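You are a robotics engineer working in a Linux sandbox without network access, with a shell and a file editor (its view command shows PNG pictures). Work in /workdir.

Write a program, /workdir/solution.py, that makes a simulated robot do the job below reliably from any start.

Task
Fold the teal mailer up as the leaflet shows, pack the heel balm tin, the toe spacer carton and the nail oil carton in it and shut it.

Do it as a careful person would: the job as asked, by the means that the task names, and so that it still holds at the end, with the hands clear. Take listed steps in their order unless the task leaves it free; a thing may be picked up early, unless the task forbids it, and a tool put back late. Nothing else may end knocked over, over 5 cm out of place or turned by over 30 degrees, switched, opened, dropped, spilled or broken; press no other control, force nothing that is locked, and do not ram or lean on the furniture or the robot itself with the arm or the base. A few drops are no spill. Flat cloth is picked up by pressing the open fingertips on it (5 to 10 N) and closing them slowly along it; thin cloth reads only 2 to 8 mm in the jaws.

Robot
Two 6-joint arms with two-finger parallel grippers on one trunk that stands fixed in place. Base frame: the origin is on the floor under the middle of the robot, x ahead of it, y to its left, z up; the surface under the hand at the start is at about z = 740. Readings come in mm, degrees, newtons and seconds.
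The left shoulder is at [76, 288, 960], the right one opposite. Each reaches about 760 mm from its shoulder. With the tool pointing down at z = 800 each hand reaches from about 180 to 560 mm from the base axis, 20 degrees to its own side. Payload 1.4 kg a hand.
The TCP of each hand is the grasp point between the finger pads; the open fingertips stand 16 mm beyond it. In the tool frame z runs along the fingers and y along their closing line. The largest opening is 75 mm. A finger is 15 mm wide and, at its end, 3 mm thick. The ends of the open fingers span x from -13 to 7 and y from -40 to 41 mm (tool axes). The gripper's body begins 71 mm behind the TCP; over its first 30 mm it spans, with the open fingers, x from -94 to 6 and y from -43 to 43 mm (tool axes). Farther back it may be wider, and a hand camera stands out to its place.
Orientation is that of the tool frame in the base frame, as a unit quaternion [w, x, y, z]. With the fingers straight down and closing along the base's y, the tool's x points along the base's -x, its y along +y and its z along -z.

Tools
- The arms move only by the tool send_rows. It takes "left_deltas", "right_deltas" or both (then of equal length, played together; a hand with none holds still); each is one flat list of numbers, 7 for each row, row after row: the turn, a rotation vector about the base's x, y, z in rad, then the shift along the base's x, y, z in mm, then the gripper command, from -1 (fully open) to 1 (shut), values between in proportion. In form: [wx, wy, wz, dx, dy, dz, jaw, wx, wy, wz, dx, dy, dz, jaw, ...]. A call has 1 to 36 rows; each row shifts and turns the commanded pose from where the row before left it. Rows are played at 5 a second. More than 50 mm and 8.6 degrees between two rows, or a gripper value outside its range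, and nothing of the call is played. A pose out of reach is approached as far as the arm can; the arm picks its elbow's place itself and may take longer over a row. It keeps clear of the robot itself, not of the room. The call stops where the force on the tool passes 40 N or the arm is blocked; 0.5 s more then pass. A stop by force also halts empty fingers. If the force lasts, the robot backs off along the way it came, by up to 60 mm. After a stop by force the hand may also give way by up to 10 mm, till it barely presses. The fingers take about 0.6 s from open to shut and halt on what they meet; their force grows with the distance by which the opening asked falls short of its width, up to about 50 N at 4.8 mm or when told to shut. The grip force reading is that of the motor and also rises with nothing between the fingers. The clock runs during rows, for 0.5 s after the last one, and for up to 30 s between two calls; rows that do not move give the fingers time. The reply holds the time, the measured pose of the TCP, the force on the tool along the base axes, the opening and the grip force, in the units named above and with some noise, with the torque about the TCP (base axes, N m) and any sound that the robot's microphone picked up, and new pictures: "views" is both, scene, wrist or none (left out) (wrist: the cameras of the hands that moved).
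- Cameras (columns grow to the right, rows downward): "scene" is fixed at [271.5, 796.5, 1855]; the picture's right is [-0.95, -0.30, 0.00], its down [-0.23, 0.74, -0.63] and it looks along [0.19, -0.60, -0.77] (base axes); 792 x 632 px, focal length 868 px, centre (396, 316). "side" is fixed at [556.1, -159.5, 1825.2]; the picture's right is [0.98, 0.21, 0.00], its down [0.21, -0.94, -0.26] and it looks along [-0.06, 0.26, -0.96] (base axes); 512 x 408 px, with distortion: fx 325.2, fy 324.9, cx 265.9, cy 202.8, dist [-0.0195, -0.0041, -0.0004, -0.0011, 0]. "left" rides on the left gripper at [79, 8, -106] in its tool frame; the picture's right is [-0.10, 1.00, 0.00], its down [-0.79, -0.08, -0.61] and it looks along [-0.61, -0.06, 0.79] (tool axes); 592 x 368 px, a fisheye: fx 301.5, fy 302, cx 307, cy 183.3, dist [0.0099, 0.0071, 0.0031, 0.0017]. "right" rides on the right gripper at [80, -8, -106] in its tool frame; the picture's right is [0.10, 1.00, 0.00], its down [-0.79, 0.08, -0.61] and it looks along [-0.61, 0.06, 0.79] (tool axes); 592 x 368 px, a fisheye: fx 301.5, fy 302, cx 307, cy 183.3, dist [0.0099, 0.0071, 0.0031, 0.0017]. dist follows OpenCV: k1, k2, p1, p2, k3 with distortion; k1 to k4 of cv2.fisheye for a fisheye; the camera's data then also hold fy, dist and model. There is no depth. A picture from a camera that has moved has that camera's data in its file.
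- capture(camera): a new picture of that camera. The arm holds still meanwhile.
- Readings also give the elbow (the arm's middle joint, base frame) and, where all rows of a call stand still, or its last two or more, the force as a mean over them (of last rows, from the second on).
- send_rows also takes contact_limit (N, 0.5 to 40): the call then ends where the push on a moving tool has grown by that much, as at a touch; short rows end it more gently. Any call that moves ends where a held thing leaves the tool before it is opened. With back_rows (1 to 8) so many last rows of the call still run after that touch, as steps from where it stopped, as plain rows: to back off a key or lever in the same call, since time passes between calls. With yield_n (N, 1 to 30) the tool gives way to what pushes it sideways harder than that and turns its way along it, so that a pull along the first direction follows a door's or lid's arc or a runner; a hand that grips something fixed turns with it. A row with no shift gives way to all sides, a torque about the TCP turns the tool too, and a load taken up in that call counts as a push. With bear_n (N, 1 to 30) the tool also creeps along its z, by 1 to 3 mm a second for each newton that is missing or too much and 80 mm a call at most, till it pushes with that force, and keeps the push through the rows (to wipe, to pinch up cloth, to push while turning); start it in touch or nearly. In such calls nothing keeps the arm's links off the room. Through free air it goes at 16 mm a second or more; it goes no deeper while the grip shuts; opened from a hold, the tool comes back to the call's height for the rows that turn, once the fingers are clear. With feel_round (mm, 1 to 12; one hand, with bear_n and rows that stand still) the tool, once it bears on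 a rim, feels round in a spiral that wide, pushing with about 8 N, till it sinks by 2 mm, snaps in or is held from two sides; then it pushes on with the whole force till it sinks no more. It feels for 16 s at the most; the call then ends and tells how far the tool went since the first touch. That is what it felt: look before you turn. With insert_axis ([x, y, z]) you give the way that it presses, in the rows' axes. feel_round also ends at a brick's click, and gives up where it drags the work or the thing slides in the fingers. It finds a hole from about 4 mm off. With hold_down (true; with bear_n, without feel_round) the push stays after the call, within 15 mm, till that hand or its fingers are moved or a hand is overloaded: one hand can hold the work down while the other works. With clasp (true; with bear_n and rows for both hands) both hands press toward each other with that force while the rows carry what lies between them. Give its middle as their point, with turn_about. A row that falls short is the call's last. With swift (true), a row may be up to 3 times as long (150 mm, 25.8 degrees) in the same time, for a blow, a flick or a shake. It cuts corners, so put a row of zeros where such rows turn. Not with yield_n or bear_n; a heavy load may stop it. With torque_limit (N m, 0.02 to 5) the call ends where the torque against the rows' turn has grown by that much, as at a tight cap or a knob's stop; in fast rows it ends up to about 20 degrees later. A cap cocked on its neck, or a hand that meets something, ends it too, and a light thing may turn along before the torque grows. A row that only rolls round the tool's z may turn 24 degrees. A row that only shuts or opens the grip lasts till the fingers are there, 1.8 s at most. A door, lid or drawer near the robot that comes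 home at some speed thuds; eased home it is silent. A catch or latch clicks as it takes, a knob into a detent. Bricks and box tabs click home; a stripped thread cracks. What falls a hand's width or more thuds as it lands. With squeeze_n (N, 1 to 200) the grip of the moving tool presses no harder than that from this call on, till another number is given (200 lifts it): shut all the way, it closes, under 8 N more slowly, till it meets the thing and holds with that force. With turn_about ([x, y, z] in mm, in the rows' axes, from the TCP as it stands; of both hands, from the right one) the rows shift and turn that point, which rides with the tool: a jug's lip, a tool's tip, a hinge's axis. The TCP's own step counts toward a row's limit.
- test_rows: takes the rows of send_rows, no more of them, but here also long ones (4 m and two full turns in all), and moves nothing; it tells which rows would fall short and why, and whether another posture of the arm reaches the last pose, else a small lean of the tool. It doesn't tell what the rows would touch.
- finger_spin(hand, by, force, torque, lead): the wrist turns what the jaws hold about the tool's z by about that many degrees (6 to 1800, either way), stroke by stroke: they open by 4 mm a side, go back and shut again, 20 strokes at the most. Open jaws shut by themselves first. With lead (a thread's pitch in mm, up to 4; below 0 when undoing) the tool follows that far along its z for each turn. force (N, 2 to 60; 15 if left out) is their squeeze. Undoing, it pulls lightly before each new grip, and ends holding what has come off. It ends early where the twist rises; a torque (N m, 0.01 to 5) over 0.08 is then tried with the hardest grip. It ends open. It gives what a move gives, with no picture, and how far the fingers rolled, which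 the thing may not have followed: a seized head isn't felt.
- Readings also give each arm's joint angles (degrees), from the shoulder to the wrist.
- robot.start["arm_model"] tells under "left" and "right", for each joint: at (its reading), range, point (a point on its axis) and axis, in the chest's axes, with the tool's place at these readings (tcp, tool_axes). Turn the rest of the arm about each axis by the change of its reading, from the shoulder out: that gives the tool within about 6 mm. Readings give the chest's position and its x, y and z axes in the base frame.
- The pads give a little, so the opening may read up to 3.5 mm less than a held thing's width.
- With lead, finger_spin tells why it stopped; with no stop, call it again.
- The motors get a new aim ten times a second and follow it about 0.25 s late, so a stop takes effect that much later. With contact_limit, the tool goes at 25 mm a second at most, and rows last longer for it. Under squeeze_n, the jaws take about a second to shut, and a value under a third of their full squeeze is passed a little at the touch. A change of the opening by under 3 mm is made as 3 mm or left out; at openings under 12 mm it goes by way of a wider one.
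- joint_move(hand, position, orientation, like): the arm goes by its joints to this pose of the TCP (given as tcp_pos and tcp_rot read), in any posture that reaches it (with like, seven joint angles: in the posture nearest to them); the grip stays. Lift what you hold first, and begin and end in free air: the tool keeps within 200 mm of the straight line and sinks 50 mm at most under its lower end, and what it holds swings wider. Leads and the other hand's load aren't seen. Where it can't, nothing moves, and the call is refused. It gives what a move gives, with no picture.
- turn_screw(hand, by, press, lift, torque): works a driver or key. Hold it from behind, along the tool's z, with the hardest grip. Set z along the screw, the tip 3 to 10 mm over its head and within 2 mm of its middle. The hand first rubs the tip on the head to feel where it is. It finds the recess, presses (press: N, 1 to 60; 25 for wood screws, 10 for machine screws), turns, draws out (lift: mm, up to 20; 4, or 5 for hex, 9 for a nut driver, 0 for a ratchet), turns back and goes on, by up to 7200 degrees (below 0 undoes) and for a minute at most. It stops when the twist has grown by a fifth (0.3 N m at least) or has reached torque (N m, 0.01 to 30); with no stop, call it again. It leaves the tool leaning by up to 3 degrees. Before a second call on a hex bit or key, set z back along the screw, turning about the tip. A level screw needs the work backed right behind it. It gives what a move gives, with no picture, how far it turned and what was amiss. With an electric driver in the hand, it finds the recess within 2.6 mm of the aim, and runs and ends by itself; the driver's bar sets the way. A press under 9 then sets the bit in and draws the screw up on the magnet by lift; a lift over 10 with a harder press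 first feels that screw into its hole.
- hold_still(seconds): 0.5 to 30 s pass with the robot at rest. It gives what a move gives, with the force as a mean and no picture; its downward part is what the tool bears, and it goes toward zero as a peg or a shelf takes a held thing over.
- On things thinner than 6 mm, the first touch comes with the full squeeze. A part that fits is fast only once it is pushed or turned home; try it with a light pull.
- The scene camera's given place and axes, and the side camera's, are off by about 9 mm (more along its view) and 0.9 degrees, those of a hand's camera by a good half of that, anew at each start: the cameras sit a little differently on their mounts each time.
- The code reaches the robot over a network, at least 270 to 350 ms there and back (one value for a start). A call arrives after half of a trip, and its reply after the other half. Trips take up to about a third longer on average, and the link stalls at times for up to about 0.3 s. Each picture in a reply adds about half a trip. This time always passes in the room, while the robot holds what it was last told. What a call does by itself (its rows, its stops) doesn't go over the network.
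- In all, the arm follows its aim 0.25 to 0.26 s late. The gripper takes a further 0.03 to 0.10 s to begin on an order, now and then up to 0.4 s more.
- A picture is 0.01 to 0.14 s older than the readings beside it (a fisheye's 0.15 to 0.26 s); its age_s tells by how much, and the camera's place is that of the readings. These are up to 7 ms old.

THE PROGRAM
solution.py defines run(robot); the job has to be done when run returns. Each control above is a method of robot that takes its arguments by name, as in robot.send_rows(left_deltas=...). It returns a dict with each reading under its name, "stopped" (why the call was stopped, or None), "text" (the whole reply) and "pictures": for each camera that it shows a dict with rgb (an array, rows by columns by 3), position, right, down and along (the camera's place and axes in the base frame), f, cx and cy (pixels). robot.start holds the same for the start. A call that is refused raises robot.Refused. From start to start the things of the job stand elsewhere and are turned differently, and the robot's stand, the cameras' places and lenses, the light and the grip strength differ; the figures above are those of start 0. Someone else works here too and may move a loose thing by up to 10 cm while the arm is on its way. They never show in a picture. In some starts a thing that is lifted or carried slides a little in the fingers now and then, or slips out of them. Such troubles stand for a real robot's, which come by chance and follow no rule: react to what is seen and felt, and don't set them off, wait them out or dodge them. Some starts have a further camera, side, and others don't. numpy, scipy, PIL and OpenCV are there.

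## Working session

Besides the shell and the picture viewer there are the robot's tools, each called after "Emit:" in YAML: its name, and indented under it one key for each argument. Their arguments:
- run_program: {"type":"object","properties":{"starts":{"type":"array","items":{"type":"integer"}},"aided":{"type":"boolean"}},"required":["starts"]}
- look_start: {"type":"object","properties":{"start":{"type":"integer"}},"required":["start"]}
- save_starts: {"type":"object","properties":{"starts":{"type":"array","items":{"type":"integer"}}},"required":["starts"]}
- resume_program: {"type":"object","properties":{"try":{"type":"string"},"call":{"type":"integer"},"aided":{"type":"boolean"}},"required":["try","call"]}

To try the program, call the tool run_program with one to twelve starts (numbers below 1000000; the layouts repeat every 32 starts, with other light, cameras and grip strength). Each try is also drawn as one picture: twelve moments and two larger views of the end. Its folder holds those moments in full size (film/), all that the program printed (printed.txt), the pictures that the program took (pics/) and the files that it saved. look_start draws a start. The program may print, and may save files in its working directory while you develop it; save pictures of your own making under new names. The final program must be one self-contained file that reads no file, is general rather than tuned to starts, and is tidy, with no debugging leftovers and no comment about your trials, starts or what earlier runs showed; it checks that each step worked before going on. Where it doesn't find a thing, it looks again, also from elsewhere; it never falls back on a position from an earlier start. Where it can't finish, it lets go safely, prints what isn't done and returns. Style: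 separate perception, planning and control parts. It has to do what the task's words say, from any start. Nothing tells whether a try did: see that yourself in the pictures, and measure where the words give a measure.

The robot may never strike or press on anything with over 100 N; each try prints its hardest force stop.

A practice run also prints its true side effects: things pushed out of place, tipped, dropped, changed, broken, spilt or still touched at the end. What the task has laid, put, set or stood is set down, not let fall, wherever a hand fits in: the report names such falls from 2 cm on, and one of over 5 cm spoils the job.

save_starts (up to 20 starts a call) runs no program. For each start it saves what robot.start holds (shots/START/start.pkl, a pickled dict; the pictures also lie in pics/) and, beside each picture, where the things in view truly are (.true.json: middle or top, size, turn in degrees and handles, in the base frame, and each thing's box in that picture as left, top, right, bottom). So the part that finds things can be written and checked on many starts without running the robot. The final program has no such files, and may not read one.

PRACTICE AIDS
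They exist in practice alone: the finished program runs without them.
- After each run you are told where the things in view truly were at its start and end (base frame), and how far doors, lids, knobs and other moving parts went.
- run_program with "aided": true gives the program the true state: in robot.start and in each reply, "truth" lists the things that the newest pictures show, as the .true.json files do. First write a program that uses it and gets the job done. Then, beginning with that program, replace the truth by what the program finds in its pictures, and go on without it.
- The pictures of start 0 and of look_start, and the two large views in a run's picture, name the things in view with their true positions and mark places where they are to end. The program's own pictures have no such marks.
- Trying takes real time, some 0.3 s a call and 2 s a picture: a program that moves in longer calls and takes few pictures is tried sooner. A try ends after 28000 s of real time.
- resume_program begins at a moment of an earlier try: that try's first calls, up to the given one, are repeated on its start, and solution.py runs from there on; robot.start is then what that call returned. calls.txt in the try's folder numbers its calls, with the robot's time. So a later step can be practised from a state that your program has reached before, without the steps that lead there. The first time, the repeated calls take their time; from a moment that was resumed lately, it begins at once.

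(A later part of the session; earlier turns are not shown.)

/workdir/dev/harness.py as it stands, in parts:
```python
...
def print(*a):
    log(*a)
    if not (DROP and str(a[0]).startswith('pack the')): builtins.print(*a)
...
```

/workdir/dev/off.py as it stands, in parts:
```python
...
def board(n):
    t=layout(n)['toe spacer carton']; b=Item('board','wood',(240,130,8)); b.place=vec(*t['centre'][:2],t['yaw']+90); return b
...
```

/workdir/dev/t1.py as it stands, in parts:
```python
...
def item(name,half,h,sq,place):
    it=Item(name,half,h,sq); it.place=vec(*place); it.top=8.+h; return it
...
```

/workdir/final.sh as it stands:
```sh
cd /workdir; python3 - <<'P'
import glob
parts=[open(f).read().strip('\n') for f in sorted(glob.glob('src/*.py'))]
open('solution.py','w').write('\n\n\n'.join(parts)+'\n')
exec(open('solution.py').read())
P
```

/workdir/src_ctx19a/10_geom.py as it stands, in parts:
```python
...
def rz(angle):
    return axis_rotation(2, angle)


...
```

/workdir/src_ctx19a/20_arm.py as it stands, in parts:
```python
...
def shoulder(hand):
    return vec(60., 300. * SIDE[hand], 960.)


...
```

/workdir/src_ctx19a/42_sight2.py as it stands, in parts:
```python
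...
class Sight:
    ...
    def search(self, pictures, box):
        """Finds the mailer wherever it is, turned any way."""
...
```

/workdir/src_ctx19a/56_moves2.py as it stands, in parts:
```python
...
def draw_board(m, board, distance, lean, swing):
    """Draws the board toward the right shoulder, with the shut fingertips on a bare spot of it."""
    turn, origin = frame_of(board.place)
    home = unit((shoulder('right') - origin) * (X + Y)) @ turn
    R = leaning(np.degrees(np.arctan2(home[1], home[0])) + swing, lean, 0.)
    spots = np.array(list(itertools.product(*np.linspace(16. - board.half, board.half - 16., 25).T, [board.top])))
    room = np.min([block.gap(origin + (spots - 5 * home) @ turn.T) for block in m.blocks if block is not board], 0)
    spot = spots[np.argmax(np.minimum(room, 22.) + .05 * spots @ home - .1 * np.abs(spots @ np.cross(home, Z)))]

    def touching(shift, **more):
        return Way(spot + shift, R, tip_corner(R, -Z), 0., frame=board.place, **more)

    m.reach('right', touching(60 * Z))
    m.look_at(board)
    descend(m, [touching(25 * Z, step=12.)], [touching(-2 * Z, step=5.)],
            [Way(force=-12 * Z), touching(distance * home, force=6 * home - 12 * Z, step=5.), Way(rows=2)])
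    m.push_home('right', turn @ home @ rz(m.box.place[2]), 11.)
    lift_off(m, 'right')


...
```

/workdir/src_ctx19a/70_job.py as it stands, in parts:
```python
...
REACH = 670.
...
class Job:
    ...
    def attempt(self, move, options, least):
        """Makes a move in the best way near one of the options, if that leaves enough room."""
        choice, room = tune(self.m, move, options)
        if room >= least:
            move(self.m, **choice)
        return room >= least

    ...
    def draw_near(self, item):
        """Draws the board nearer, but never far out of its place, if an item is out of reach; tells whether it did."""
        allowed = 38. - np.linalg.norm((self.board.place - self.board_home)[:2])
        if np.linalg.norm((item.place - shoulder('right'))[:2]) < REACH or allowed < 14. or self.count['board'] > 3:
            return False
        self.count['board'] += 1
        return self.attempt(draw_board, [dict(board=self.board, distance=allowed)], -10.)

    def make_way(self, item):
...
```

```bash
cd /workdir && python3 - <<'P'
import glob,re,numpy as np
v=[];n=0
fs=sorted(glob.glob('runs/07[1-9]_start*/trace.txt')+glob.glob('runs/08[0-3]_start*/trace.txt'))
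for f in fs:
    pend=set()
    for l in open(f):
        if 'TEXT' in l and 'left the tool' in l: pend={'l','r'}; n+=1
        m=re.search(r'~(\d+) travel (\w) at \[([-\d ]+)\] short \[([-\d ]+)\]',l)
        if m and m.group(2) in pend:
            pend.discard(m.group(2)); v.append((np.linalg.norm(np.array(m.group(4).split(),float)),f.split('/')[1]+':'+m.group(1)))
a=np.array([x[0] for x in v]); print(len(fs),n,len(a),np.percentile(a,[50,90,99,100]).round(1))
print([(round(x[0]),x[1]) for x in sorted(v)[::-1][:20]])
P
grep -h -B0 -A0 "out of reach$" runs/*/trace.txt | head -3 | cut -c1-200
```

```text
37 16 32 [ 3.4  5.8  9.6 11. ]
[(11, '083_start166:296'), (6, '083_start180:257'), (6, '077_start131:438'), (6, '077_start132:266'), (5, '077_start138:280'), (5, '077_start136:415'), (5, '077_start135:222'), (4, '077_start132:269'), (4, '071_start67:252'), (4, '071_start64:208'), (4, '083_start181:256'), (4, '077_start136:225'), (4, '077_start139:227'), (4, '083_start170:221'), (4, '077_start130:262'), (4, '077_start135:265'), (3, '083_start166:281'), (3, '077_start136:416'), (3, '071_start65:197'), (3, '083_start181:242')]
lock the left side wall: the right arm was stopped: out of reach
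--
lock the left side wall: the left arm was stopped: out of reach
```

```bash
cd /workdir && python3 - <<'P'
f='src/70_job.py'; s=open(f).read()
a='''        allowed = 38. - np.linalg.norm((self.board.place - self.board_home)[:2])
        if np.linalg.norm((item.place - shoulder('right'))[:2]) < REACH or allowed < 14. or self.count['board'] > 3:
            return False
        self.count['board'] += 1
        return self.attempt(draw_board, [dict(board=self.board, distance=allowed)], -10.)
'''
b='''        drawn = np.linalg.norm((self.board.place - self.board_home)[:2])
        if np.linalg.norm((item.place - shoulder('right'))[:2]) + drawn < REACH or drawn > 27.:
            return False
        self.count['board'] += 1
        options = [dict(board=self.board, distance=46. - drawn)]
        return self.count['board'] < 5 and self.attempt(draw_board, options, -10.)
'''
assert a in s; open(f,'w').write(s.replace(a,b))
f='src/56_moves2.py'; s=open(f).read()
a="rz(m.box.place[2]), 11.)"; assert a in s
open(f,'w').write(s.replace(a,"rz(m.box.place[2]))"))
P
sh mk.sh "RESUME=('083_start182',222); STOP='pack the toe'
$(cat dev/prep.txt)" && echo ok
```

```text
ok
```

Emit:
resume_program:
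  try: "083_start182"
  call: 222
  aided: true

```text
start 182: the program ran to its end; ended at 594 s after 40 calls; force stops 0; side effects: none; picture: runs/088_start182/film.png
truly, at the start (base frame, mm): teal mailer middle [457.0, 189.0, 741.0], turned -89.0 degrees; heel balm tin middle [759.0, -187.0, 756.0], turned 65.0 degrees; teal mailer inside top [461.0, 189.0, 743.0], turned -89.0 degrees; toe spacer carton middle [683.0, -160.0, 756.0], turned 71.0 degrees; nail oil carton middle [612.0, -135.0, 757.0], turned 76.0 degrees; teal mailer front wall middle [364.0, 187.0, 741.0], turned to 0.0 degrees (shut 90.0, open 0.0); teal mailer right front ear middle [368.0, 60.0, 741.0], turned to 0.0 degrees (shut 90.0, open 0.0); teal mailer left front ear middle [363.0, 315.0, 741.0], turned to 0.0 degrees (shut 90.0, open 0.0); teal mailer right outer wall middle [460.0, 54.0, 741.0], turned to 0.0 degrees (shut 90.0, open 0.0); teal mailer left outer wall middle [454.0, 324.0, 741.0], turned to 0.0 degrees (shut 90.0, open 0.0); teal mailer right wall top middle [460.0, 19.0, 741.0], turned to 0.0 degrees (shut 90.0, open 0.0); teal mailer left wall top middle [454.0, 359.0, 741.0], turned to 0.0 degrees (shut 90.0, open 0.0); teal mailer right inner wall middle [461.0, -15.0, 741.0], turned to 0.0 degrees (shut 90.0, open 0.0); teal mailer back wall middle [550.0, 191.0, 741.0], turned to -0.0 degrees (shut 90.0, open 0.0); teal mailer left inner wall middle [453.0, 393.0, 741.0], turned to 0.0 degrees (shut 90.0, open 0.0); teal mailer right back ear middle [551.0, 64.0, 741.0], turned to 0.0 degrees (shut 90.0, open 0.0)
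truly, at the end (base frame, mm): teal mailer middle [429.0, 71.0, 741.0], turned -91.0 degrees; heel balm tin middle [420.0, 119.0, 752.0], turned 61.0 degrees; teal mailer inside top [433.0, 71.0, 743.0], turned -91.0 degrees; toe spacer carton middle [658.0, -168.0, 756.0], turned 70.0 degrees; nail oil carton middle [588.0, -143.0, 757.0], turned 75.0 degrees; teal mailer left lid wing middle [497.0, 185.0, 865.0], turned to 1.2 degrees (shut 90.0, open 0.0); teal mailer left wall top middle [430.0, 171.0, 805.0], turned to 81.9 degrees (shut 90.0, open 0.0); teal mailer left front ear middle [396.0, 171.0, 772.0], turned to 89.5 degrees (shut 90.0, open 0.0); teal mailer left outer wall middle [430.0, 174.0, 773.0], turned to 89.6 degrees (shut 90.0, open 0.0); teal mailer left inner wall middle [430.0, 167.0, 774.0], turned to 97.4 degrees (shut 90.0, open 0.0); teal mailer left back ear middle [465.0, 170.0, 772.0], turned to 89.5 degrees (shut 90.0, open 0.0); teal mailer tuck flap middle [502.0, 70.0, 952.0], turned to -1.3 degrees (shut 90.0, open 0.0); teal mailer lid middle [495.0, 70.0, 864.0], turned to -2.9 degrees (shut 90.0, open 0.0); teal mailer front wall middle [367.0, 72.0, 773.0], turned to 89.7 degrees (shut 90.0, open 0.0); teal mailer right lid wing middle [494.0, -46.0, 865.0], turned to 0.3 degrees (shut 90.0, open 0.0); teal mailer back wall middle [491.0, 70.0, 773.0], turned to 89.1 degrees (shut 90.0, open 0.0)
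truly, parts that move: teal mailer front wall turns from 90 (shut) to 0 (open) degrees: 0 at the start, 0 to 89.7 on the way, 89.7 at the end; teal mailer right front ear turns from 90 (shut) to 0 (open) degrees: 0 at the start, 0 to 0 on the way, 0 at the end; teal mailer left front ear turns from 90 (shut) to 0 (open) degrees: 0 at the start, 0 to 89.5 on the way, 89.5 at the end; teal mailer right outer wall turns from 90 (shut) to 0 (open) degrees: 0 at the start, 0 to 89.6 on the way, 89.6 at the end; teal mailer left outer wall turns from 90 (shut) to 0 (open) degrees: 0 at the start, 0 to 89.6 on the way, 89.6 at the end; teal mailer right wall top turns from 90 (shut) to 0 (open) degrees: 0 at the start, 0 to 86.7 on the way, 86.7 at the end; teal mailer left wall top turns from 90 (shut) to 0 (open) degrees: 0 at the start, 0 to 81.9 on the way, 81.9 at the end; teal mailer right inner wall turns from 90 (shut) to 0 (open) degrees: 0 at the start, 0 to 92.6 on the way, 92.6 at the end
stopped
wall 05:47:41 05:49:20 calls 262 time 589.5 real 99
```

```bash
cd /workdir && grep -v "^   *true\|^   *est" runs/088_start182/trace.txt | cut -c1-200 | head -70
```

```text
   [225] look lr 0.96 [429 71 -1] err [-10 2 0]  
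# pack the heel balm tin @225 t=516 real=4
   [225] spot True heel [750 -185 -9] roll 0 bot 8 q 0.65 true [759 -187 756] 65.0 tilt 0
   [225] spot True toe  [674 -158 70] roll 0 bot 8 q 0.60 true [683 -160 756] 71.0 tilt 0
   [225] spot True nail [603 -133 75] roll 0 bot 8 q 0.64 true [612 -135 757] 76.0 tilt 0
   board [675 -162 161] q 0.66
 = draw_board Rik=11@0/12 lean=23 swing=3 distance=44 
      ~227 travel r at [202 -265 68] short [-2 -5 -4] w 0.0
   [228] look_at boar [681 -161 161] roll 0 bot 0 q 0.43
      ~229 move r at [209 -264 33] short [-4 -3 -6] w 0.0
      ~230 move r at [209 -264 6] short [-1 -3 -4] w 0.0
      ~231 move r at [165 -275 8] short [-15 -5 1] w 0.0
      ~232 move r at [165 -275 8] short [-13 -4 2] w 0.0
      ~233 move r at [165 -275 8] short [-6 -2 3] w 0.0
      ~234 move r at [165 -275 8] short [-2 -1 5] w 0.0
      ~235 move r at [150 -279 55] short [-2 1 -1] w 0.0
      ~236 travel r at [-87 -436 271] short [-2 1 -0] w 0.0
   [239] look lr 0.95 [429 71 -1] err [-10 2 0]  
# pack the heel balm tin @239 t=544 real=33
   [239] spot True heel [725 -194 36] roll 0 bot 8 q 0.66 true [735 -196 756] 65.0 tilt 0
   [239] spot True toe  [649 -167 70] roll 0 bot 8 q 0.60 true [658 -168 756] 70.0 tilt 0
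   [239] spot True nail [578 -142 75] roll 0 bot 8 q 0.64 true [588 -143 757] 75.0 tilt 0
   board [650 -171 160] q 0.65
 = pack Rbox=5@17/22 lean=48 tilt=-6 skew=2 u=-3 shift=-0 swing=3 more_lean=-10 more_tilt=-6 flip=150 facing=180 v=53 
      ~241 travel r at [309 -263 73] short [2 -1 -2] w 75.0
   [242] look_at heel [732 -192 36] roll 0 bot 8 q 0.58 true [735 -196 756] 65.0 tilt 0
      ~243 move r at [316 -261 40] short [1 2 3] w 75.0
      ~244 move r at [316 -261 13] short [1 0 -0] w 62.1
      ~245 move r at [316 -261 13] short [-3 -0 0] w 62.1
      ~246 move r at [316 -261 13] short [-4 -0 2] w 48.5
      ~247 move r at [316 -261 73] short [6 4 16] w 48.5
      ~249 travel r at [-3 53 103] short [2 5 6] w 48.5
   [251] look r 0.92 [429 71 -1] err [-10 3 0]  
      ~252 move r at [-3 53 63] short [-0 2 2] w 48.5
      ~253 move r at [-3 53 33] short [0 3 2] w 48.5
      ~254 move r at [-3 53 10] short [1 3 1] w 48.5
      ~255 move r at [-3 53 103] short [-4 -1 2] w 58.6
      ~256 travel r at [-87 -437 271] short [-1 2 1] w 58.6
   [259] look lr 0.94 [429 71 -1] err [-10 2 -0]  
   [259] spot True heel [409 121 -16] roll 0 bot 3 q 0.69 0.05 0.60 0.05 true [420 119 752] 61.0 tilt 0
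   [262] look lr 0.95 [429 71 -1] err [-10 2 -0]  
stopped
wall 05:47:41 05:49:20 calls 262 time 589.5 real 99
```

```bash
cd /workdir && sh final.sh && wc solution.py && awk 'length>120{print FILENAME": "FNR}' solution.py; python3 -m pyflakes solution.py 2>&1 | head; python3 -m pycodestyle --max-line-length=120 solution.py 2>&1 | head; python3 - <<'P'
import ast,re,collections
s=open('solution.py').read(); t=ast.parse(s)
words=collections.Counter(re.findall(r'[A-Za-z_]\w*',s))
names=set()
for n in ast.walk(t):
    if isinstance(n,(ast.FunctionDef,ast.ClassDef)): names.add(n.name)
for n in t.body:
    if isinstance(n,ast.Assign):
        for x in ast.walk(n):
            if isinstance(x,ast.Name) and isinstance(x.ctx,ast.Store): names.add(x.id)
    if isinstance(n,(ast.Import,ast.ImportFrom)):
        for a in n.names: names.add(a.asname or a.name)
print('unused',[n for n in names if words[n]<2])
# unused locals / args
for f in ast.walk(t):
    if isinstance(f,ast.FunctionDef):
        st={x.id for x in ast.walk(f) if isinstance(x,ast.Name) and isinstance(x.ctx,ast.Store)}|{a.arg for a in f.args.args}
        ld={x.id for x in ast.walk(f) if isinstance(x,ast.Name) and isinstance(x.ctx,ast.Load)}
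        u=[x for x in st-ld if x not in('_','self')]
        if u: print(f.name,u)
at=collections.Counter(x.attr for x in ast.walk(t) if isinstance(x,ast.Attribute) and isinstance(x.ctx,ast.Load))
print('attrs never read',{x.attr for x in ast.walk(t) if isinstance(x,ast.Attribute) and isinstance(x.ctx,ast.Store)}-set(at))
P
grep -n -i "trial\|start[ s]\|run \|debug\|truth\|pickle\|open(\|TODO\|earlier" solution.py | cut -c1-160
```

```text
  2708  15641 128431 solution.py
python3.13: No module named pyflakes
python3.13: No module named pycodestyle
unused ['run', '__getitem__', '__setitem__']
imagine ['folds']
attrs never read {'weight'}
125:    start = shoulder(hand) + 20. * swing[..., 0]
126:    elbow = start + UPPER_ARM * (swing @ ry(q[1]))[..., 2]
498:    start = apply(transposed(R), eye - p)
578:        self.z = np.zeros(root.shape[1]) if start is None else start
699:            i = ANGLES.start + INDEX[name]
1171:def tune(start, move, options, enough=10., trials=160):
1186:        for _ in range(trials if names else 0):
1191:            trial = {**choice, **dict(zip(names, varied))}
1192:            new_score, new_least = rate(start, move, trial)
1196:                score, least, choice, values = new_score, new_least, trial, varied
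1332:        start = m.box.place
1338:            places = start + share * change + 4. * share * (1. - share) * bulge * vec(1., 1., change[2])
1508:    start = m.box[fork.name]
1648:    walls = [wall for wall in (35., 50., 62., 72., 85., 100., 112., 125., 135.) if wall > start + 7.]
1669:    hand, start = FLANK[side], m.box[name]
1683:    clear = pushing(start - 22., 0.)
1687:    m.move(hand, Way(pushing(start - 22., 0.).at, step=15.), pushing(start, 0.),
1875:    trial = Rehearsal(m)
1876:    trial.box.place = place
1877:    return tune(trial, pick_up, [dict(item=item, flip=flip) for flip in item.flips])[1]
2258:        back_away(self, **tune(self, back_away, [dict(hand=hand)], trials=40)[0])
```

```bash
cd /workdir && cat src/10_geom.py src/20_arm.py src/30_mailer.py
```

```text
"""Folds a die-cut mailer, packs three things in it and shuts it.

Lengths are in mm, angles in degrees and forces in N.  The mailer's frame has
its origin on the table under the middle of the base, x toward the lid, y to
the left and z up.
"""
import collections
import copy
import itertools
import re
from functools import partial

import cv2
import numpy as np
from scipy.signal import fftconvolve

# ======================================================================
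# Geometry
# ======================================================================

X, Y, Z = np.eye(3)
DOWN = np.diag([-1., 1., -1.])
TABLE_Z = 740.


def vec(*values):
    return np.array(values, float)


def sin(angle):
    return np.sin(np.radians(angle))


def cos(angle):
    return np.cos(np.radians(angle))


def wrap(angle):
    return (angle + 180.) % 360. - 180.


def heading(azimuth):
    return np.stack([cos(azimuth), sin(azimuth), 0. * azimuth], -1)


def unit(v):
    return v / (np.linalg.norm(v, axis=-1, keepdims=True) + 1e-12)


def axis_rotation(axis, angle):
    """Rotation (or a stack of them) about coordinate axis 0, 1 or 2."""
    c, s = cos(angle), sin(angle)
    i, j = (axis + 1) % 3, (axis + 2) % 3
    R = np.zeros(np.shape(angle) + (3, 3))
    R[..., axis, axis] = 1.
    R[..., i, i] = R[..., j, j] = c
    R[..., j, i], R[..., i, j] = s, -s
    return R


def rx(angle):
    return axis_rotation(0, angle)


def ry(angle):
    return axis_rotation(1, angle)


def rz(angle):
    return axis_rotation(2, angle)


def rotation(turn):
    """Rotation matrix of a rotation vector in degrees."""
    return cv2.Rodrigues(np.radians(np.asarray(turn, float)))[0]


def turn_of(R):
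    """Rotation vector, in degrees, of a rotation matrix."""
    return np.degrees(cv2.Rodrigues(R)[0][:, 0])


def from_quaternion(q):
    w, v = q[0], np.array(q[1:], float)
    return rotation(unit(v) * 2 * np.degrees(np.arctan2(np.linalg.norm(v), w)))


def apply(R, v):
    return (R @ np.asarray(v, float)[..., None])[..., 0]


def transposed(R):
    return np.swapaxes(R, -1, -2)


def frame_of(place):
    """Rotation and origin of a thing that stands at (x, y, yaw) on the table."""
    return rz(place[2]), vec(place[0], place[1], TABLE_Z)


# ======================================================================
# Model of the robot
# ======================================================================

SIDE = {'left': 1., 'right': -1.}
OTHER = {'left': 'right', 'right': 'left'}
JOINT_LOW = vec(-148, -88, 2, -88, 2, -118)
JOINT_HIGH = vec(173, 118, 175, 88, 178, 118)
JOINT_STIFFNESS = vec(1.25, 1.25, 1.5, .35, .23, .2)     # N m per degree
UPPER_ARM, FOREARM, WRIST_LINK, ELBOW_BEND = 264., 252.3, 73.9, 13.76
WRIST_TO_TCP = vec(44., 0., 166.3)
TIP, PALM, LENS = vec(0., 0., 16.), vec(6., 0., -71.), vec(80., 0., -106.)
OPEN = 75.


def shoulder(hand):
    return vec(60., 300. * SIDE[hand], 960.)


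def forward(hand, q):
    """Shoulder, elbow, wrist, wrist centre, TCP and tool axes at joint angles q."""
    s = SIDE[hand]
    q = np.moveaxis(np.asarray(q, float), -1, 0)
    swing = rz(-s * q[0])
    start = shoulder(hand) + 20. * swing[..., 0]
    elbow = start + UPPER_ARM * (swing @ ry(q[1]))[..., 2]
    wrist = elbow + FOREARM * (swing @ ry(q[1] + q[2] - ELBOW_BEND))[..., 2]
    pitched = swing @ ry(q[1] + q[2] + q[3])
    centre = wrist + WRIST_LINK * pitched[..., 2]
    R = pitched @ rx(s * (90. - q[4])) @ rz(-s * q[5])
    return start, elbow, wrist, centre, centre + R @ WRIST_TO_TCP, R


def inverse(hand, p, R):
    """Joint angles for a tool pose, and how far inside the arm's limits it is."""
    s = SIDE[hand]
    d = p - R @ WRIST_TO_TCP - shoulder(hand)
    swing = np.degrees(np.arctan2(d[..., 1], d[..., 0]))
    M = rz(-swing) @ R
    pitch = (np.degrees(np.arctan2(M[..., 0, 2], M[..., 2, 2])) + 30.) % 360. - 30.
    yaw = np.degrees(np.arcsin(np.clip(-M[..., 1, 2], -1., 1.)))
    N = rx(-yaw) @ ry(-pitch) @ M
    roll = np.degrees(np.arctan2(N[..., 1, 0], N[..., 0, 0]))
    out = np.hypot(d[..., 0], d[..., 1]) - 20. - WRIST_LINK * sin(pitch)
    up = d[..., 2] - WRIST_LINK * cos(pitch)
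    span = np.hypot(out, up)
    fold = (span ** 2 - UPPER_ARM ** 2 - FOREARM ** 2) / (2 * UPPER_ARM * FOREARM)
    elbow = np.degrees(np.arccos(np.clip(fold, -1., 1.)))
    lift = np.degrees(np.arctan2(out, up)
                      - np.arctan2(FOREARM * sin(elbow), UPPER_ARM + FOREARM * cos(elbow)))
    q = np.stack([-s * swing, lift, elbow + ELBOW_BEND, pitch - lift - elbow - ELBOW_BEND,
                  90. - s * yaw, -s * roll], -1)
    margin = np.minimum(q - JOINT_LOW, JOINT_HIGH - q).min(-1)
    return q, np.minimum(margin, 0.5 * (UPPER_ARM + FOREARM - span))


def wind_up(hand, q, point, force):
    """How far beyond each of a stack of postures to command the joints for a push at a tool point."""
    *_, p, R = forward(hand, q[:, None] + np.vstack([np.zeros(6), 0.01 * np.eye(6)]))
    moved = p + apply(R, point[:, None])
    levers = (moved[:, 1:] - moved[:, :1]) / 1000. / np.radians(0.01)
    return apply(levers, force) / JOINT_STIFFNESS


def hand_shape():
    """Balls that stand for the hand: centres, radii and the finger (0: none) of each."""
    balls = []
    depth = (0, 16, 36, 46, 61, 78)
    back_edge, thickness = (-6, -20, -48, -62, -94, -94), (3, 7, 14, 18, 24, 24)
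    for finger, d in itertools.product((1, -1), (0, 6, 12, 19, 27, 36, 46, 56, 68)):
        back, half = np.interp(d, depth, back_edge), np.interp(d, depth, thickness) / 2
        for x in np.linspace(7 - half, back + half, 2 + d // 19):
            balls.append((x, finger * half, 16 - d, half, finger))
    balls += [(x, y, -78, 17, 0) for x in (-9, -32, -55, -79) for y in (-28, 0, 28)]
    balls += [(-44, 0, z, 34, 0) for z in (-115, -140, -166, -185)]
    balls += [(x, 0, z, r, 0) for x, z, r in ((5, -135, 9), (20, -131, 8), (35, -127, 8),
                                              (50, -122, 8), (63, -118, 8), (83, -111, 20))]
    balls = np.array(balls, float)
    return balls[:, :3], balls[:, 3], balls[:, 4]


HAND_CENTRES, HAND_RADII, HAND_FINGER = hand_shape()
RADII = np.r_[HAND_RADII, [34., 34., 36., 42.], [40.] * 7, [40.] * 5]
IS_FINGER = np.r_[HAND_FINGER != 0, [False] * 16]
IS_CAMERA = np.r_[HAND_CENTRES[:, 0] > 10., [False] * 16]
FROM_TIP = np.r_[16. - HAND_CENTRES[:, 2], [300.] * 16]
IS_HAND = (FROM_TIP < 100.) & ~IS_CAMERA


def arm_balls(hand, q, opening):
    """Centres of the balls that cover hand and arm, for a stack of postures."""
    start, elbow, wrist, centre, p, R = forward(hand, q)
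    local = HAND_CENTRES + opening[:, None, None] / 2 * HAND_FINGER[:, None] * Y
    across = heading(90. - SIDE[hand] * q[:, 0])
    motor, above = np.cross(unit(centre - wrist), across), np.cross(unit(wrist - elbow), across)
    links = [a[:, None] + (b - a)[:, None] * np.arange(1, n + 1)[:, None] / n for a, b, n in (
        (centre, centre + 74. * motor, 2), (centre, wrist, 2),
        (wrist + 10. * above, elbow + 25. * above, 7), (elbow, start, 5))]
    return np.concatenate([local @ transposed(R) + p[:, None]] + links, 1)


def gap_to_trunk(balls):
    """Room between each ball of hand and wrist and the plate that carries the arms."""
    b = balls[:, :-12]
    ahead = np.maximum(b[..., 0] - np.where(IS_CAMERA[:-12], 156., 183.), 0.)
    return np.hypot(ahead, np.maximum(b[..., 2] - 880., 0.)) - RADII[:-12] - 12.


def gap_between_arms(a, b):
    """Room between the arms beyond what the robot itself insists on."""
    big = RADII > 6.
    a, b, r = a[:, big], b[:, big], (RADII + np.where(IS_CAMERA, 4., 12.))[big]
    square = (a * a).sum(2)[:, :, None] + (b * b).sum(2)[:, None] - 2 * a @ transposed(b)
    return (np.sqrt(np.maximum(square, 0.)) - r[:, None] - r).min((1, 2))


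# ======================================================================
# Model of the mailer
# ======================================================================

CARD = 2.8
HALF_DEPTH, HALF_WIDTH, WALL = 61.5, 103., 63.2
FLANK = {1: 'left', -1: 'right'}


class Panel:
    """A flat part of the blank; it folds up about a crease on its parent."""

    def __init__(self, name, parent, crease, inward, corners):
        self.name, self.parent = name, parent
        self.crease = vec(*crease, 0.)
        self.inward = inward
        self.axis = np.cross(Z, heading(inward))
        self.corners = np.c_[np.array(corners, float), np.zeros(len(corners))]


def blank_panels():
    def mirrored(corners):
        return [(u, -v) for u, v in corners[::-1]]

    def rectangle(u0, u1, v0, v1):
        return [(u0, v0), (u1, v0), (u1, v1), (u0, v1)]

    rounded = [(283 + 18 * cos(a), 69.5 + 18 * sin(a)) for a in (0, 45, 90)]
    ear = [(64.5, 99.8), (122.7, 99.8), (120.5, 134), (106.5, 158), (68, 158), (64.5, 154)]
    wing = [(128, 91.8), (236, 91.8), (218, 146.5), (178, 146.5), (158, 134), (140, 119), (130, 104)]
    inner = [(-58.5, 173.1), (58.5, 173.1), (55.5, 234.7), (-55.5, 234.7)]
    panels = [
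        Panel('base', None, (0, 0), 0, rectangle(-61.5, 61.5, -103, 103)),
        Panel('front', 'base', (-61.5, 0), 0, rectangle(-124.7, -61.5, -99.8, 99.8)),
        Panel('back', 'base', (61.5, 0), 180, rectangle(61.5, 124.7, -99.8, 99.8)),
        Panel('lid', 'back', (124.7, 0), 180, rectangle(124.7, 244, -91.8, 91.8)),
        Panel('tuck', 'lid', (244, 0), 180, [(244, -87.5)] + mirrored(rounded) + rounded + [(244, 87.5)])]
    for s, flank in FLANK.items():
        for name, parent, v, corners in (
                ('front ear', 'front', 99.8, [(-u, v) for u, v in ear[::-1]]),
                ('back ear', 'back', 99.8, ear),
                ('outer', 'base', 103., rectangle(-62.5, 62.5, 103, 166.4)),
                ('top', flank + ' outer', 166.4, rectangle(-58.5, 58.5, 166.4, 173.1)),
                ('inner', flank + ' top', 173.1, inner),
                ('wing', 'lid', 91.8, wing)):
            panels.append(Panel(f'{flank} {name}', parent, (0, s * v), -90 * s,
                                corners if s > 0 else mirrored(corners)))
    return panels


PANELS = blank_panels()
INDEX = {panel.name: i for i, panel in enumerate(PANELS)}


def panel_borders():
    """Outward normals and offsets of the borders of each panel, padded to eight."""
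    normals, offsets = np.zeros((len(PANELS), 8, 3)), np.zeros((len(PANELS), 8))
    for i, panel in enumerate(PANELS):
        n = unit(np.cross(np.roll(panel.corners, -1, 0) - panel.corners, Z))
        normals[i, :len(n)], offsets[i, :len(n)] = n, (n * panel.corners).sum(1)
    return normals, offsets


BORDER_NORMALS, BORDER_OFFSETS = panel_borders()


def panel_frames(angles):
    """Rotation and shift of each panel in the mailer's frame, for (stacks of) crease angles."""
    R = np.zeros(angles.shape + (3, 3))
    p = np.zeros(angles.shape + (3,))
    R[..., 0, :, :], p[..., 0, :] = np.eye(3), CARD / 2 * Z
    for i, panel in enumerate(PANELS[1:], 1):
        axis = int(np.argmax(np.abs(panel.axis)))
        fold = axis_rotation(axis, angles[..., i] * panel.axis[axis])
        up = INDEX[panel.parent]
        R[..., i, :, :] = R[..., up, :, :] @ fold
        p[..., i, :] = p[..., up, :] + apply(R[..., up, :, :], panel.crease - fold @ panel.crease)
    return R, p


def offsets_from_panels(points, frames):
    """How far points (n, m, 3) lie beside each panel, and how far before its inner face."""
    R, p = frames
    planes = np.concatenate([BORDER_NORMALS @ transposed(R), R[..., None, :, 2]], 2)
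    offsets = apply(planes, p)
    offsets[..., :8] += BORDER_OFFSETS
    n = len(points)
    heights = planes.reshape(n, -1, 3).astype('f') @ transposed(points).astype('f')
    heights = heights.reshape(n, len(PANELS), 9, -1) - offsets[..., None].astype('f')
    return np.maximum(heights[:, :, :8].max(2), 0.), heights[:, :, 8]


class Mailer:
    """Where the mailer stands, (x, y, yaw), and how far each crease is folded."""

    def __init__(self, place, angles=None, locked=()):
        self.place = np.array(place, float)
        self.angles = np.zeros(len(PANELS)) if angles is None else np.array(angles, float)
        self.locked = dict(locked)

    def __getitem__(self, name):
        return self.angles[INDEX[name]]

    def __setitem__(self, name, angle):
        self.angles[INDEX[name]] = angle

    def moved(self, place):
        return Mailer(place, self.angles, self.locked)

    def folded(self, folds):
        other = self.moved(self.place)
        for name, angle in folds.items():
            other[name] = angle
        return other

    def lock(self, folds):
        """Notes that tabs now keep these creases at these angles."""
        self.locked.update(folds)
        self.angles = self.folded(folds).angles

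    def relative(self, place):
        """A place on the table in the mailer's frame."""
        return (place - self.place) @ rz(self.place[2])

    def absolute(self, place):
        return self.place + rz(self.place[2]) @ place

    def holds(self, thing):
        return bool((np.abs(self.relative(thing.place)[:2]) < (HALF_DEPTH - 10., HALF_WIDTH - 15.)).all())

    def in_line(self, name):
        """A panel and those of its flaps that are not yet folded."""
        return [name] + [p.name for p in PANELS if p.parent == name and abs(self[p.name]) < 20.]

    def on_panel(self, name, u, v):
        """A point of the flat blank as it now stands, and the way that folds its panel on."""
        R, p = panel_frames(self.angles)
        i = INDEX[name]
        return R[i] @ vec(u, v, 0.) + p[i], R[i][:, 2]

    def outlines(self):
        """The corners of each panel in the robot's frame."""
        R, p = panel_frames(self.angles)
        turn, origin = frame_of(self.place)
        return [(panel.corners @ R[i].T + p[i]) @ turn.T + origin for i, panel in enumerate(PANELS)]
```

```bash
cd /workdir && grep -n "weight" src/*.py | cut -c1-170; cat src/40_sight.py
```

```text
src/40_sight.py:177:        self.weight = np.minimum(np.linalg.norm(tangent[keep], axis=1) / 4., .25) * vec(1., .6, .5)[self.kind]
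src/40_sight.py:238:        noise, weight, kind = (np.concatenate([getattr(e, key) for e in edges])
src/40_sight.py:239:                               for key in ('noise', 'weight', 'kind'))
src/40_sight.py:247:            stiffness = weight / np.hypot(noise, share * doubt) ** 2
src/40_sight.py:252:        scores = np.log(vec(.2, .5, .6)[kind] + 6. * match) @ weight - .5 * ((self.z + steps) ** 2).sum(1)
src/40_sight.py:255:        outline = weight * (kind == OUTLINE)
src/44_things.py:77:    """Points on and around a thing (its top at z = 0): place, the way it faces, and the weights
src/44_things.py:121:    points, normals, weights = surface_points(thing)
src/44_things.py:136:        coloured = np.maximum(weights[:, 0], 0.)
src/44_things.py:138:        return ((values[..., :2] * weights).sum((1, 2)) * np.minimum(.15 + 4. * colour_seen, 1.),
src/44_things.py:139:                values[..., 2] @ (coloured + .5 * np.abs(weights[:, 1])))
# ======================================================================
# Perception: pictures, and the mailer's edges in them
# ======================================================================

# What is estimated: each camera's error on its mount (shift, turn), each arm's lasting and
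# passing joint offsets, the mailer's place and its crease angles.
MOUNT = {'scene': slice(0, 6), 'left': slice(6, 12), 'right': slice(12, 18)}
OFFSET = {'left': slice(18, 24), 'right': slice(24, 30)}
PLAY = {'left': slice(30, 36), 'right': slice(36, 42)}
PLACE, ANGLES = slice(42, 45), slice(45, 45 + len(PANELS))
OUTLINE, CUT, FOLD = range(3)


class Picture:
    """A picture, white-balanced, with the lens and the given pose of its camera."""

    def __init__(self, camera, data, reading):
        self.camera = camera
        U, _, V = np.linalg.svd(np.c_[data['right'], data['down'], data['along']])
        self.R, self.p = U @ V, vec(*data['position'])
        self.focal = vec(data['f'], data.get('fy', data['f']))
        self.centre = vec(data['cx'], data['cy']) - .5
        self.fisheye = data['dist'] if data.get('model') == 'fisheye' else None
        self.joints = {hand: inverse(hand, *tool_pose(reading, hand))[0] for hand in SIDE}
        self.openings = {hand: reading[hand + '_width'] for hand in SIDE}
        rgb = cv2.GaussianBlur(data['rgb'].astype('f'), (0, 0), .7)
        high, low = rgb.max(2), rgb.min(2)
        grey = (low > 70.) & (high < 250.) & (low > .74 * high)
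        if grey.sum() > 1000:
            white = np.median(rgb[grey] / rgb[grey].mean(1, keepdims=True), 0)
            rgb /= white
        self.rgb = rgb
        red, green, blue = np.moveaxis(rgb, 2, 0)
        self.shades = np.dstack([(green + blue) / 2 - red, (green + blue) / 2, np.abs(green - blue)])
        self.hidden = np.zeros(rgb.shape[:2], 'f')

    def pose(self, states):
        """The camera's true axes and place according to (a stack of) states."""
        R, p = self.R, self.p
        if self.camera in SIDE:
            q = self.joints[self.camera]
            *_, p_read, R_read = forward(self.camera, q)
            *_, p_true, R_true = forward(self.camera, q + joint_offsets(states, self.camera))
            turn = R_true @ R_read.T
            R, p = turn @ R, p_true + turn @ (p - p_read)
        error = states[..., MOUNT[self.camera]]
        return (R @ rx(error[..., 3]) @ ry(error[..., 4]) @ rz(error[..., 5]),
                p + apply(R, error[..., :3]))

    def project(self, states, points):
        """Column and row of points (..., n, 3) of the robot's frame."""
        R, p = self.pose(states)
        seen = (points - p[..., None, :]) @ R
        if self.fisheye is None:
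            return seen[..., :2] / np.maximum(seen[..., 2:], 1.) * self.focal + self.centre
        off_axis = np.linalg.norm(seen[..., :2], axis=-1, keepdims=True) + 1e-9
        angle = np.arctan2(off_axis, seen[..., 2:])
        bent = angle * np.polyval([*self.fisheye[::-1], 1.], angle ** 2)
        return seen[..., :2] * bent / off_axis * self.focal + self.centre

    def sample(self, image, pixels, outside=0.):
        return cv2.remap(image, pixels.astype('f'), None, cv2.INTER_LINEAR,
                         borderMode=cv2.BORDER_CONSTANT, borderValue=outside)

    def mask_robot(self, state):
        """Marks the pixels in which the arms may be."""
        hidden = np.zeros(self.hidden.shape, np.uint8)
        for hand, q in self.joints.items():
            balls = arm_balls(hand, (q + joint_offsets(state, hand))[None], vec(self.openings[hand]))[0]
            keep = IS_HAND | (hand != self.camera)
            R, p = self.pose(state)
            distances = np.linalg.norm(balls - p, axis=1)
            keep &= (balls - p) @ R[:, 2] > .3 * distances
            radii = self.focal[0] * (RADII + 2.) / distances + 2.
            for centre, radius in zip(self.project(state, balls)[keep], radii[keep]):
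                cv2.circle(hidden, (int(centre[0] + .5), int(centre[1] + .5)), int(radius + .5), 1, -1)
        self.hidden = cv2.morphologyEx(hidden, cv2.MORPH_CLOSE, np.ones((9, 9), np.uint8)).astype('f')

    def behind_mailer(self, state, height):
        """The pixels in which the mailer hides whatever is lower than some height."""
        R, p = placed_frames(state)
        points = apply(R[EDGE_PANEL], EDGE_POINT) + p[EDGE_PANEL]
        pixels = np.clip(self.project(state, points), -2000., 2000.).astype(np.int32)
        high, mask = points[:, 2] > TABLE_Z + height, np.zeros(self.hidden.shape, np.uint8)
        for panel in np.unique(EDGE_PANEL[high]):
            cv2.fillPoly(mask, [pixels[high & (EDGE_PANEL == panel)]], 1)
        return mask


def tool_pose(reading, hand):
    return vec(*reading[hand + '_tcp_pos']), from_quaternion(reading[hand + '_tcp_rot'])


def joint_offsets(states, hand):
    return states[..., OFFSET[hand]] + states[..., PLAY[hand]]


def ramp(value, low, high):
    return np.clip((value - low) / (high - low), 0., 1.)


def tealness(shades):
    chroma, brightness, hue_off = np.moveaxis(shades, -1, 0)
    return ramp((chroma - .7 * hue_off) / (brightness + 8.), .15, .35)


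def border_samples(spacing=5.):
    """Points on the panels' borders: panel, point, outward normal, and the crease there (0: a cut)."""
    found = []
    for i, panel in enumerate(PANELS):
        for a, b, normal in zip(panel.corners, np.roll(panel.corners, -1, 0), BORDER_NORMALS[i]):
            count = int(np.linalg.norm(b - a) / spacing)
            for point in a + (b - a) * (np.arange(count)[:, None] + .5) / max(count, 1):
                if panel.name == 'front' and point[0] < -120. and abs(point[1]) < 13.:
                    continue        # the thumb notch
                beyond = (BORDER_NORMALS @ (point + .3 * normal) <= BORDER_OFFSETS).all(1)
                found.append((i, point, normal, max(i, int(np.argmax(beyond))) if beyond.any() else 0))
    return map(np.array, zip(*found))


EDGE_PANEL, EDGE_POINT, EDGE_NORMAL, EDGE_CREASE = border_samples()


def placed_frames(states):
    """Rotation and shift of each panel in the robot's frame."""
    R, p = panel_frames(states[..., ANGLES])
    turn = rz(states[..., PLACE][..., None, 2])
    origin = states[..., None, PLACE] * (X + Y) + TABLE_Z * Z
    return turn @ R, apply(turn, p) + origin


def first_panel(frames, eye, points):
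    """The panel that each ray from the eye through a point meets first (-1: none), and how far along."""
    R, p = frames
    start = apply(transposed(R), eye - p)
    ways = (points - eye) @ R
    along = (CARD / 2 * np.sign(start[:, 2:]) - start[:, 2:]) / (ways[..., 2] + 1e-9)
    hits = start[:, None] + along[..., None] * ways
    within = (hits @ transposed(BORDER_NORMALS) <= BORDER_OFFSETS[:, None] + .3).all(2)
    along = np.where(within & (along > 0.), along, np.inf)
    return np.where(np.isfinite(along.min(0)), along.argmin(0), -1), along.min(0)


class Edges:
    """The points of the mailer's edges that a picture should show in some state, and what it does show."""

    def __init__(self, picture, state):
        self.picture = picture
        frames = R, p = placed_frames(state)
        eye = picture.pose(state)[1]
        face = np.sign(((eye - p) * R[:, :, 2]).sum(1))[EDGE_PANEL]
        bend = np.tan(np.radians(np.minimum(state[ANGLES][EDGE_CREASE], 90.) / 2))
        local = EDGE_POINT + CARD / 2 * face[:, None] * (Z - bend[:, None] * EDGE_NORMAL)
        points = apply(R[EDGE_PANEL], local) + p[EDGE_PANEL]
        pixels = picture.project(state, points)
        index = np.nonzero(picture.sample(picture.hidden, pixels[None], 1.)[0] < .1)[0]
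        panel, points, pixels = EDGE_PANEL[index], points[index], pixels[index]

        outward = apply(R[panel], EDGE_NORMAL[index])
        lengthwise, ray = np.cross(R[panel, :, 2], outward), points - eye
        across = unit(np.cross(lengthwise, ray))
        across *= np.sign((across * outward).sum(1, keepdims=True))
        grain = np.linalg.norm(ray, axis=1) / picture.focal[0]
        (inner, _), (outer, depth), (farther, _) = (
            first_panel(frames, eye, points + across * step * grain[:, None]) for step in (-3.5, 3., 6.))
        cut_width = CARD * -(unit(ray) * outward).sum(1) / grain * (EDGE_CREASE[index] == 0)
        tilt = np.abs((R[panel, :, 2] * R[outer, :, 2]).sum(1))
        kind = np.select([(outer < 0) & (farther < 0), cut_width > 1., (outer >= 0) & (tilt < cos(35.))],
                         [OUTLINE, CUT, FOLD], -1)
        tangent = picture.project(state, points + lengthwise) - pixels
        normal = unit(tangent[:, ::-1] * (1., -1.))
        normal *= np.sign((normal * (picture.project(state, points + across) - pixels)).sum(1, keepdims=True))
        keep = (inner == panel) & (kind >= 0) & ((depth > .97) | (EDGE_CREASE[index] > 0))
        self.panel, self.local, self.kind = panel[keep], local[index][keep], kind[keep]
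        self.pixels, self.normal = pixels[keep], normal[keep]
        self.noise = np.hypot(.6, .8 / grain[keep])
        self.weight = np.minimum(np.linalg.norm(tangent[keep], axis=1) / 4., .25) * vec(1., .6, .5)[self.kind]

    def shifts(self, states, frames):
        """How far each point moves along its normal in each of a stack of states."""
        R, p = frames
        points = apply(R[:, self.panel], self.local) + p[:, self.panel]
        return ((self.picture.project(states, points) - self.pixels) * self.normal).sum(2)

    def candidates(self, reach):
        """Offsets along each normal at which there is an edge of the right kind, and their strengths."""
        n, half = len(reach), int(reach.max()) + 5
        steps = np.arange(-half, half + 1.)
        line = self.pixels[:, None] + steps[:, None] * self.normal[:, None]
        aside = (self.normal[:, ::-1] * (1., -1.))[:, None]
        shades = sum(self.picture.sample(self.picture.shades, line + k * aside) for k in (-1.5, 0., 1.5)) / 3
        free = self.picture.sample(self.picture.hidden, line, 1.) < .1

        def at(values, offset):
            return values[:, 4 + offset:len(steps) - 4 + offset]

        teal, chroma, light = tealness(shades), shades[..., 0], np.log(shades[..., 1] + 6.)
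        drop = (at(chroma, -1) - at(chroma, 1)) / np.maximum(at(chroma, -3), 15.)
        slope = np.where((self.kind == FOLD)[:, None], 2.5 * np.abs(at(light, 1) - at(light, -1)), drop)
        beyond = np.choose(self.kind[:, None], [1. - at(teal, 3), 1., at(teal, 3)])
        strength = (ramp(slope, .12, .4) * at(teal, -3) * beyond * at(free, -2) * at(free, 2))[:, 1:-1]
        before, here, after = slope[:, :-2], slope[:, 1:-1], slope[:, 2:]
        strength *= (here >= before) & (here > after) & (np.abs(steps[5:-5]) <= reach[:, None])
        offsets = steps[5:-5] + .5 * (after - before) / np.maximum(2 * here - before - after, 1e-3)
        best = np.argsort(-strength * (1. - .3 * np.abs(steps[5:-5]) / half), 1)[:, :4]
        rows = np.arange(n)[:, None]
        return np.clip(offsets[rows, best], -half, half), strength[rows, best]


class Fit:
    """The state that best explains the edges in some pictures, given a mean and a root of its covariance."""

    def __init__(self, pictures, mean, root, start=None, spreads=(1., .4, .12, .04)):
        self.pictures, self.mean, self.root = pictures, mean, root
        self.z = np.zeros(root.shape[1]) if start is None else start
        self.information = np.eye(root.shape[1])
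        self.random = np.random.default_rng(0)
        self.score, self.agreement = -np.inf, 0.
        for spread in spreads:
            self.improve(spread)

    @property
    def state(self):
        return self.mean + self.root @ self.z

    def improve(self, spread):
        """Searches along the normals, as far as this share of the uncertainty may take each point."""
        state = self.state
        edges = [e for e in (Edges(picture, state) for picture in self.pictures) if len(e.panel)]
        if not edges:
            return
        varied = state + .01 * self.root.T
        frames = placed_frames(varied)
        slopes = [100. * e.shifts(varied, frames).T for e in edges]
        doubts = [spread * np.linalg.norm(A, axis=1) for A in slopes]
        found = [e.candidates(np.clip(3.5 * d + 3. * e.noise, 5., 110.)) for e, d in zip(edges, doubts)]
        A, doubt, offsets, strengths = map(np.concatenate, (slopes, doubts, *zip(*found)))
        noise, weight, kind = (np.concatenate([getattr(e, key) for e in edges])
                               for key in ('noise', 'weight', 'kind'))
        steps = self.random.normal(0., 1.2 * spread, (int(4 + 20 * spread), len(self.z)))
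        steps[0] = 0.
        for share in (1., .6, .35, .2, .1, .05, .02, 0., 0.):
            width = np.hypot(1.5 * noise, share * doubt)
            misses = offsets - (steps @ A.T)[..., None]
            likeness = strengths * np.exp(-.5 * (misses / width[:, None]) ** 2)
            belief = likeness / (likeness.sum(2, keepdims=True) + .12)
            stiffness = weight / np.hypot(noise, share * doubt) ** 2
            information = np.eye(len(self.z)) + (A.T * (stiffness * belief.sum(2))[:, None]) @ A
            pull = (stiffness * (belief * offsets).sum(2)) @ A - self.z
            steps = np.linalg.solve(information, pull[..., None])[..., 0]
        match = likeness.max(2)
        scores = np.log(vec(.2, .5, .6)[kind] + 6. * match) @ weight - .5 * ((self.z + steps) ** 2).sum(1)
        best = np.argmax(scores)
        self.z, self.score, self.information = self.z + steps[best], scores[best], information[best]
        outline = weight * (kind == OUTLINE)
        self.agreement = outline @ (match[best] > .2) / (outline.sum() + 1.)

    def covariance(self):
        return self.root @ np.linalg.solve(self.information, self.root.T)


def root_of(covariance):
    values, vectors = np.linalg.eigh(covariance)
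    keep = values > 1e-4
    return vectors[:, keep] * np.sqrt(values[keep])
```

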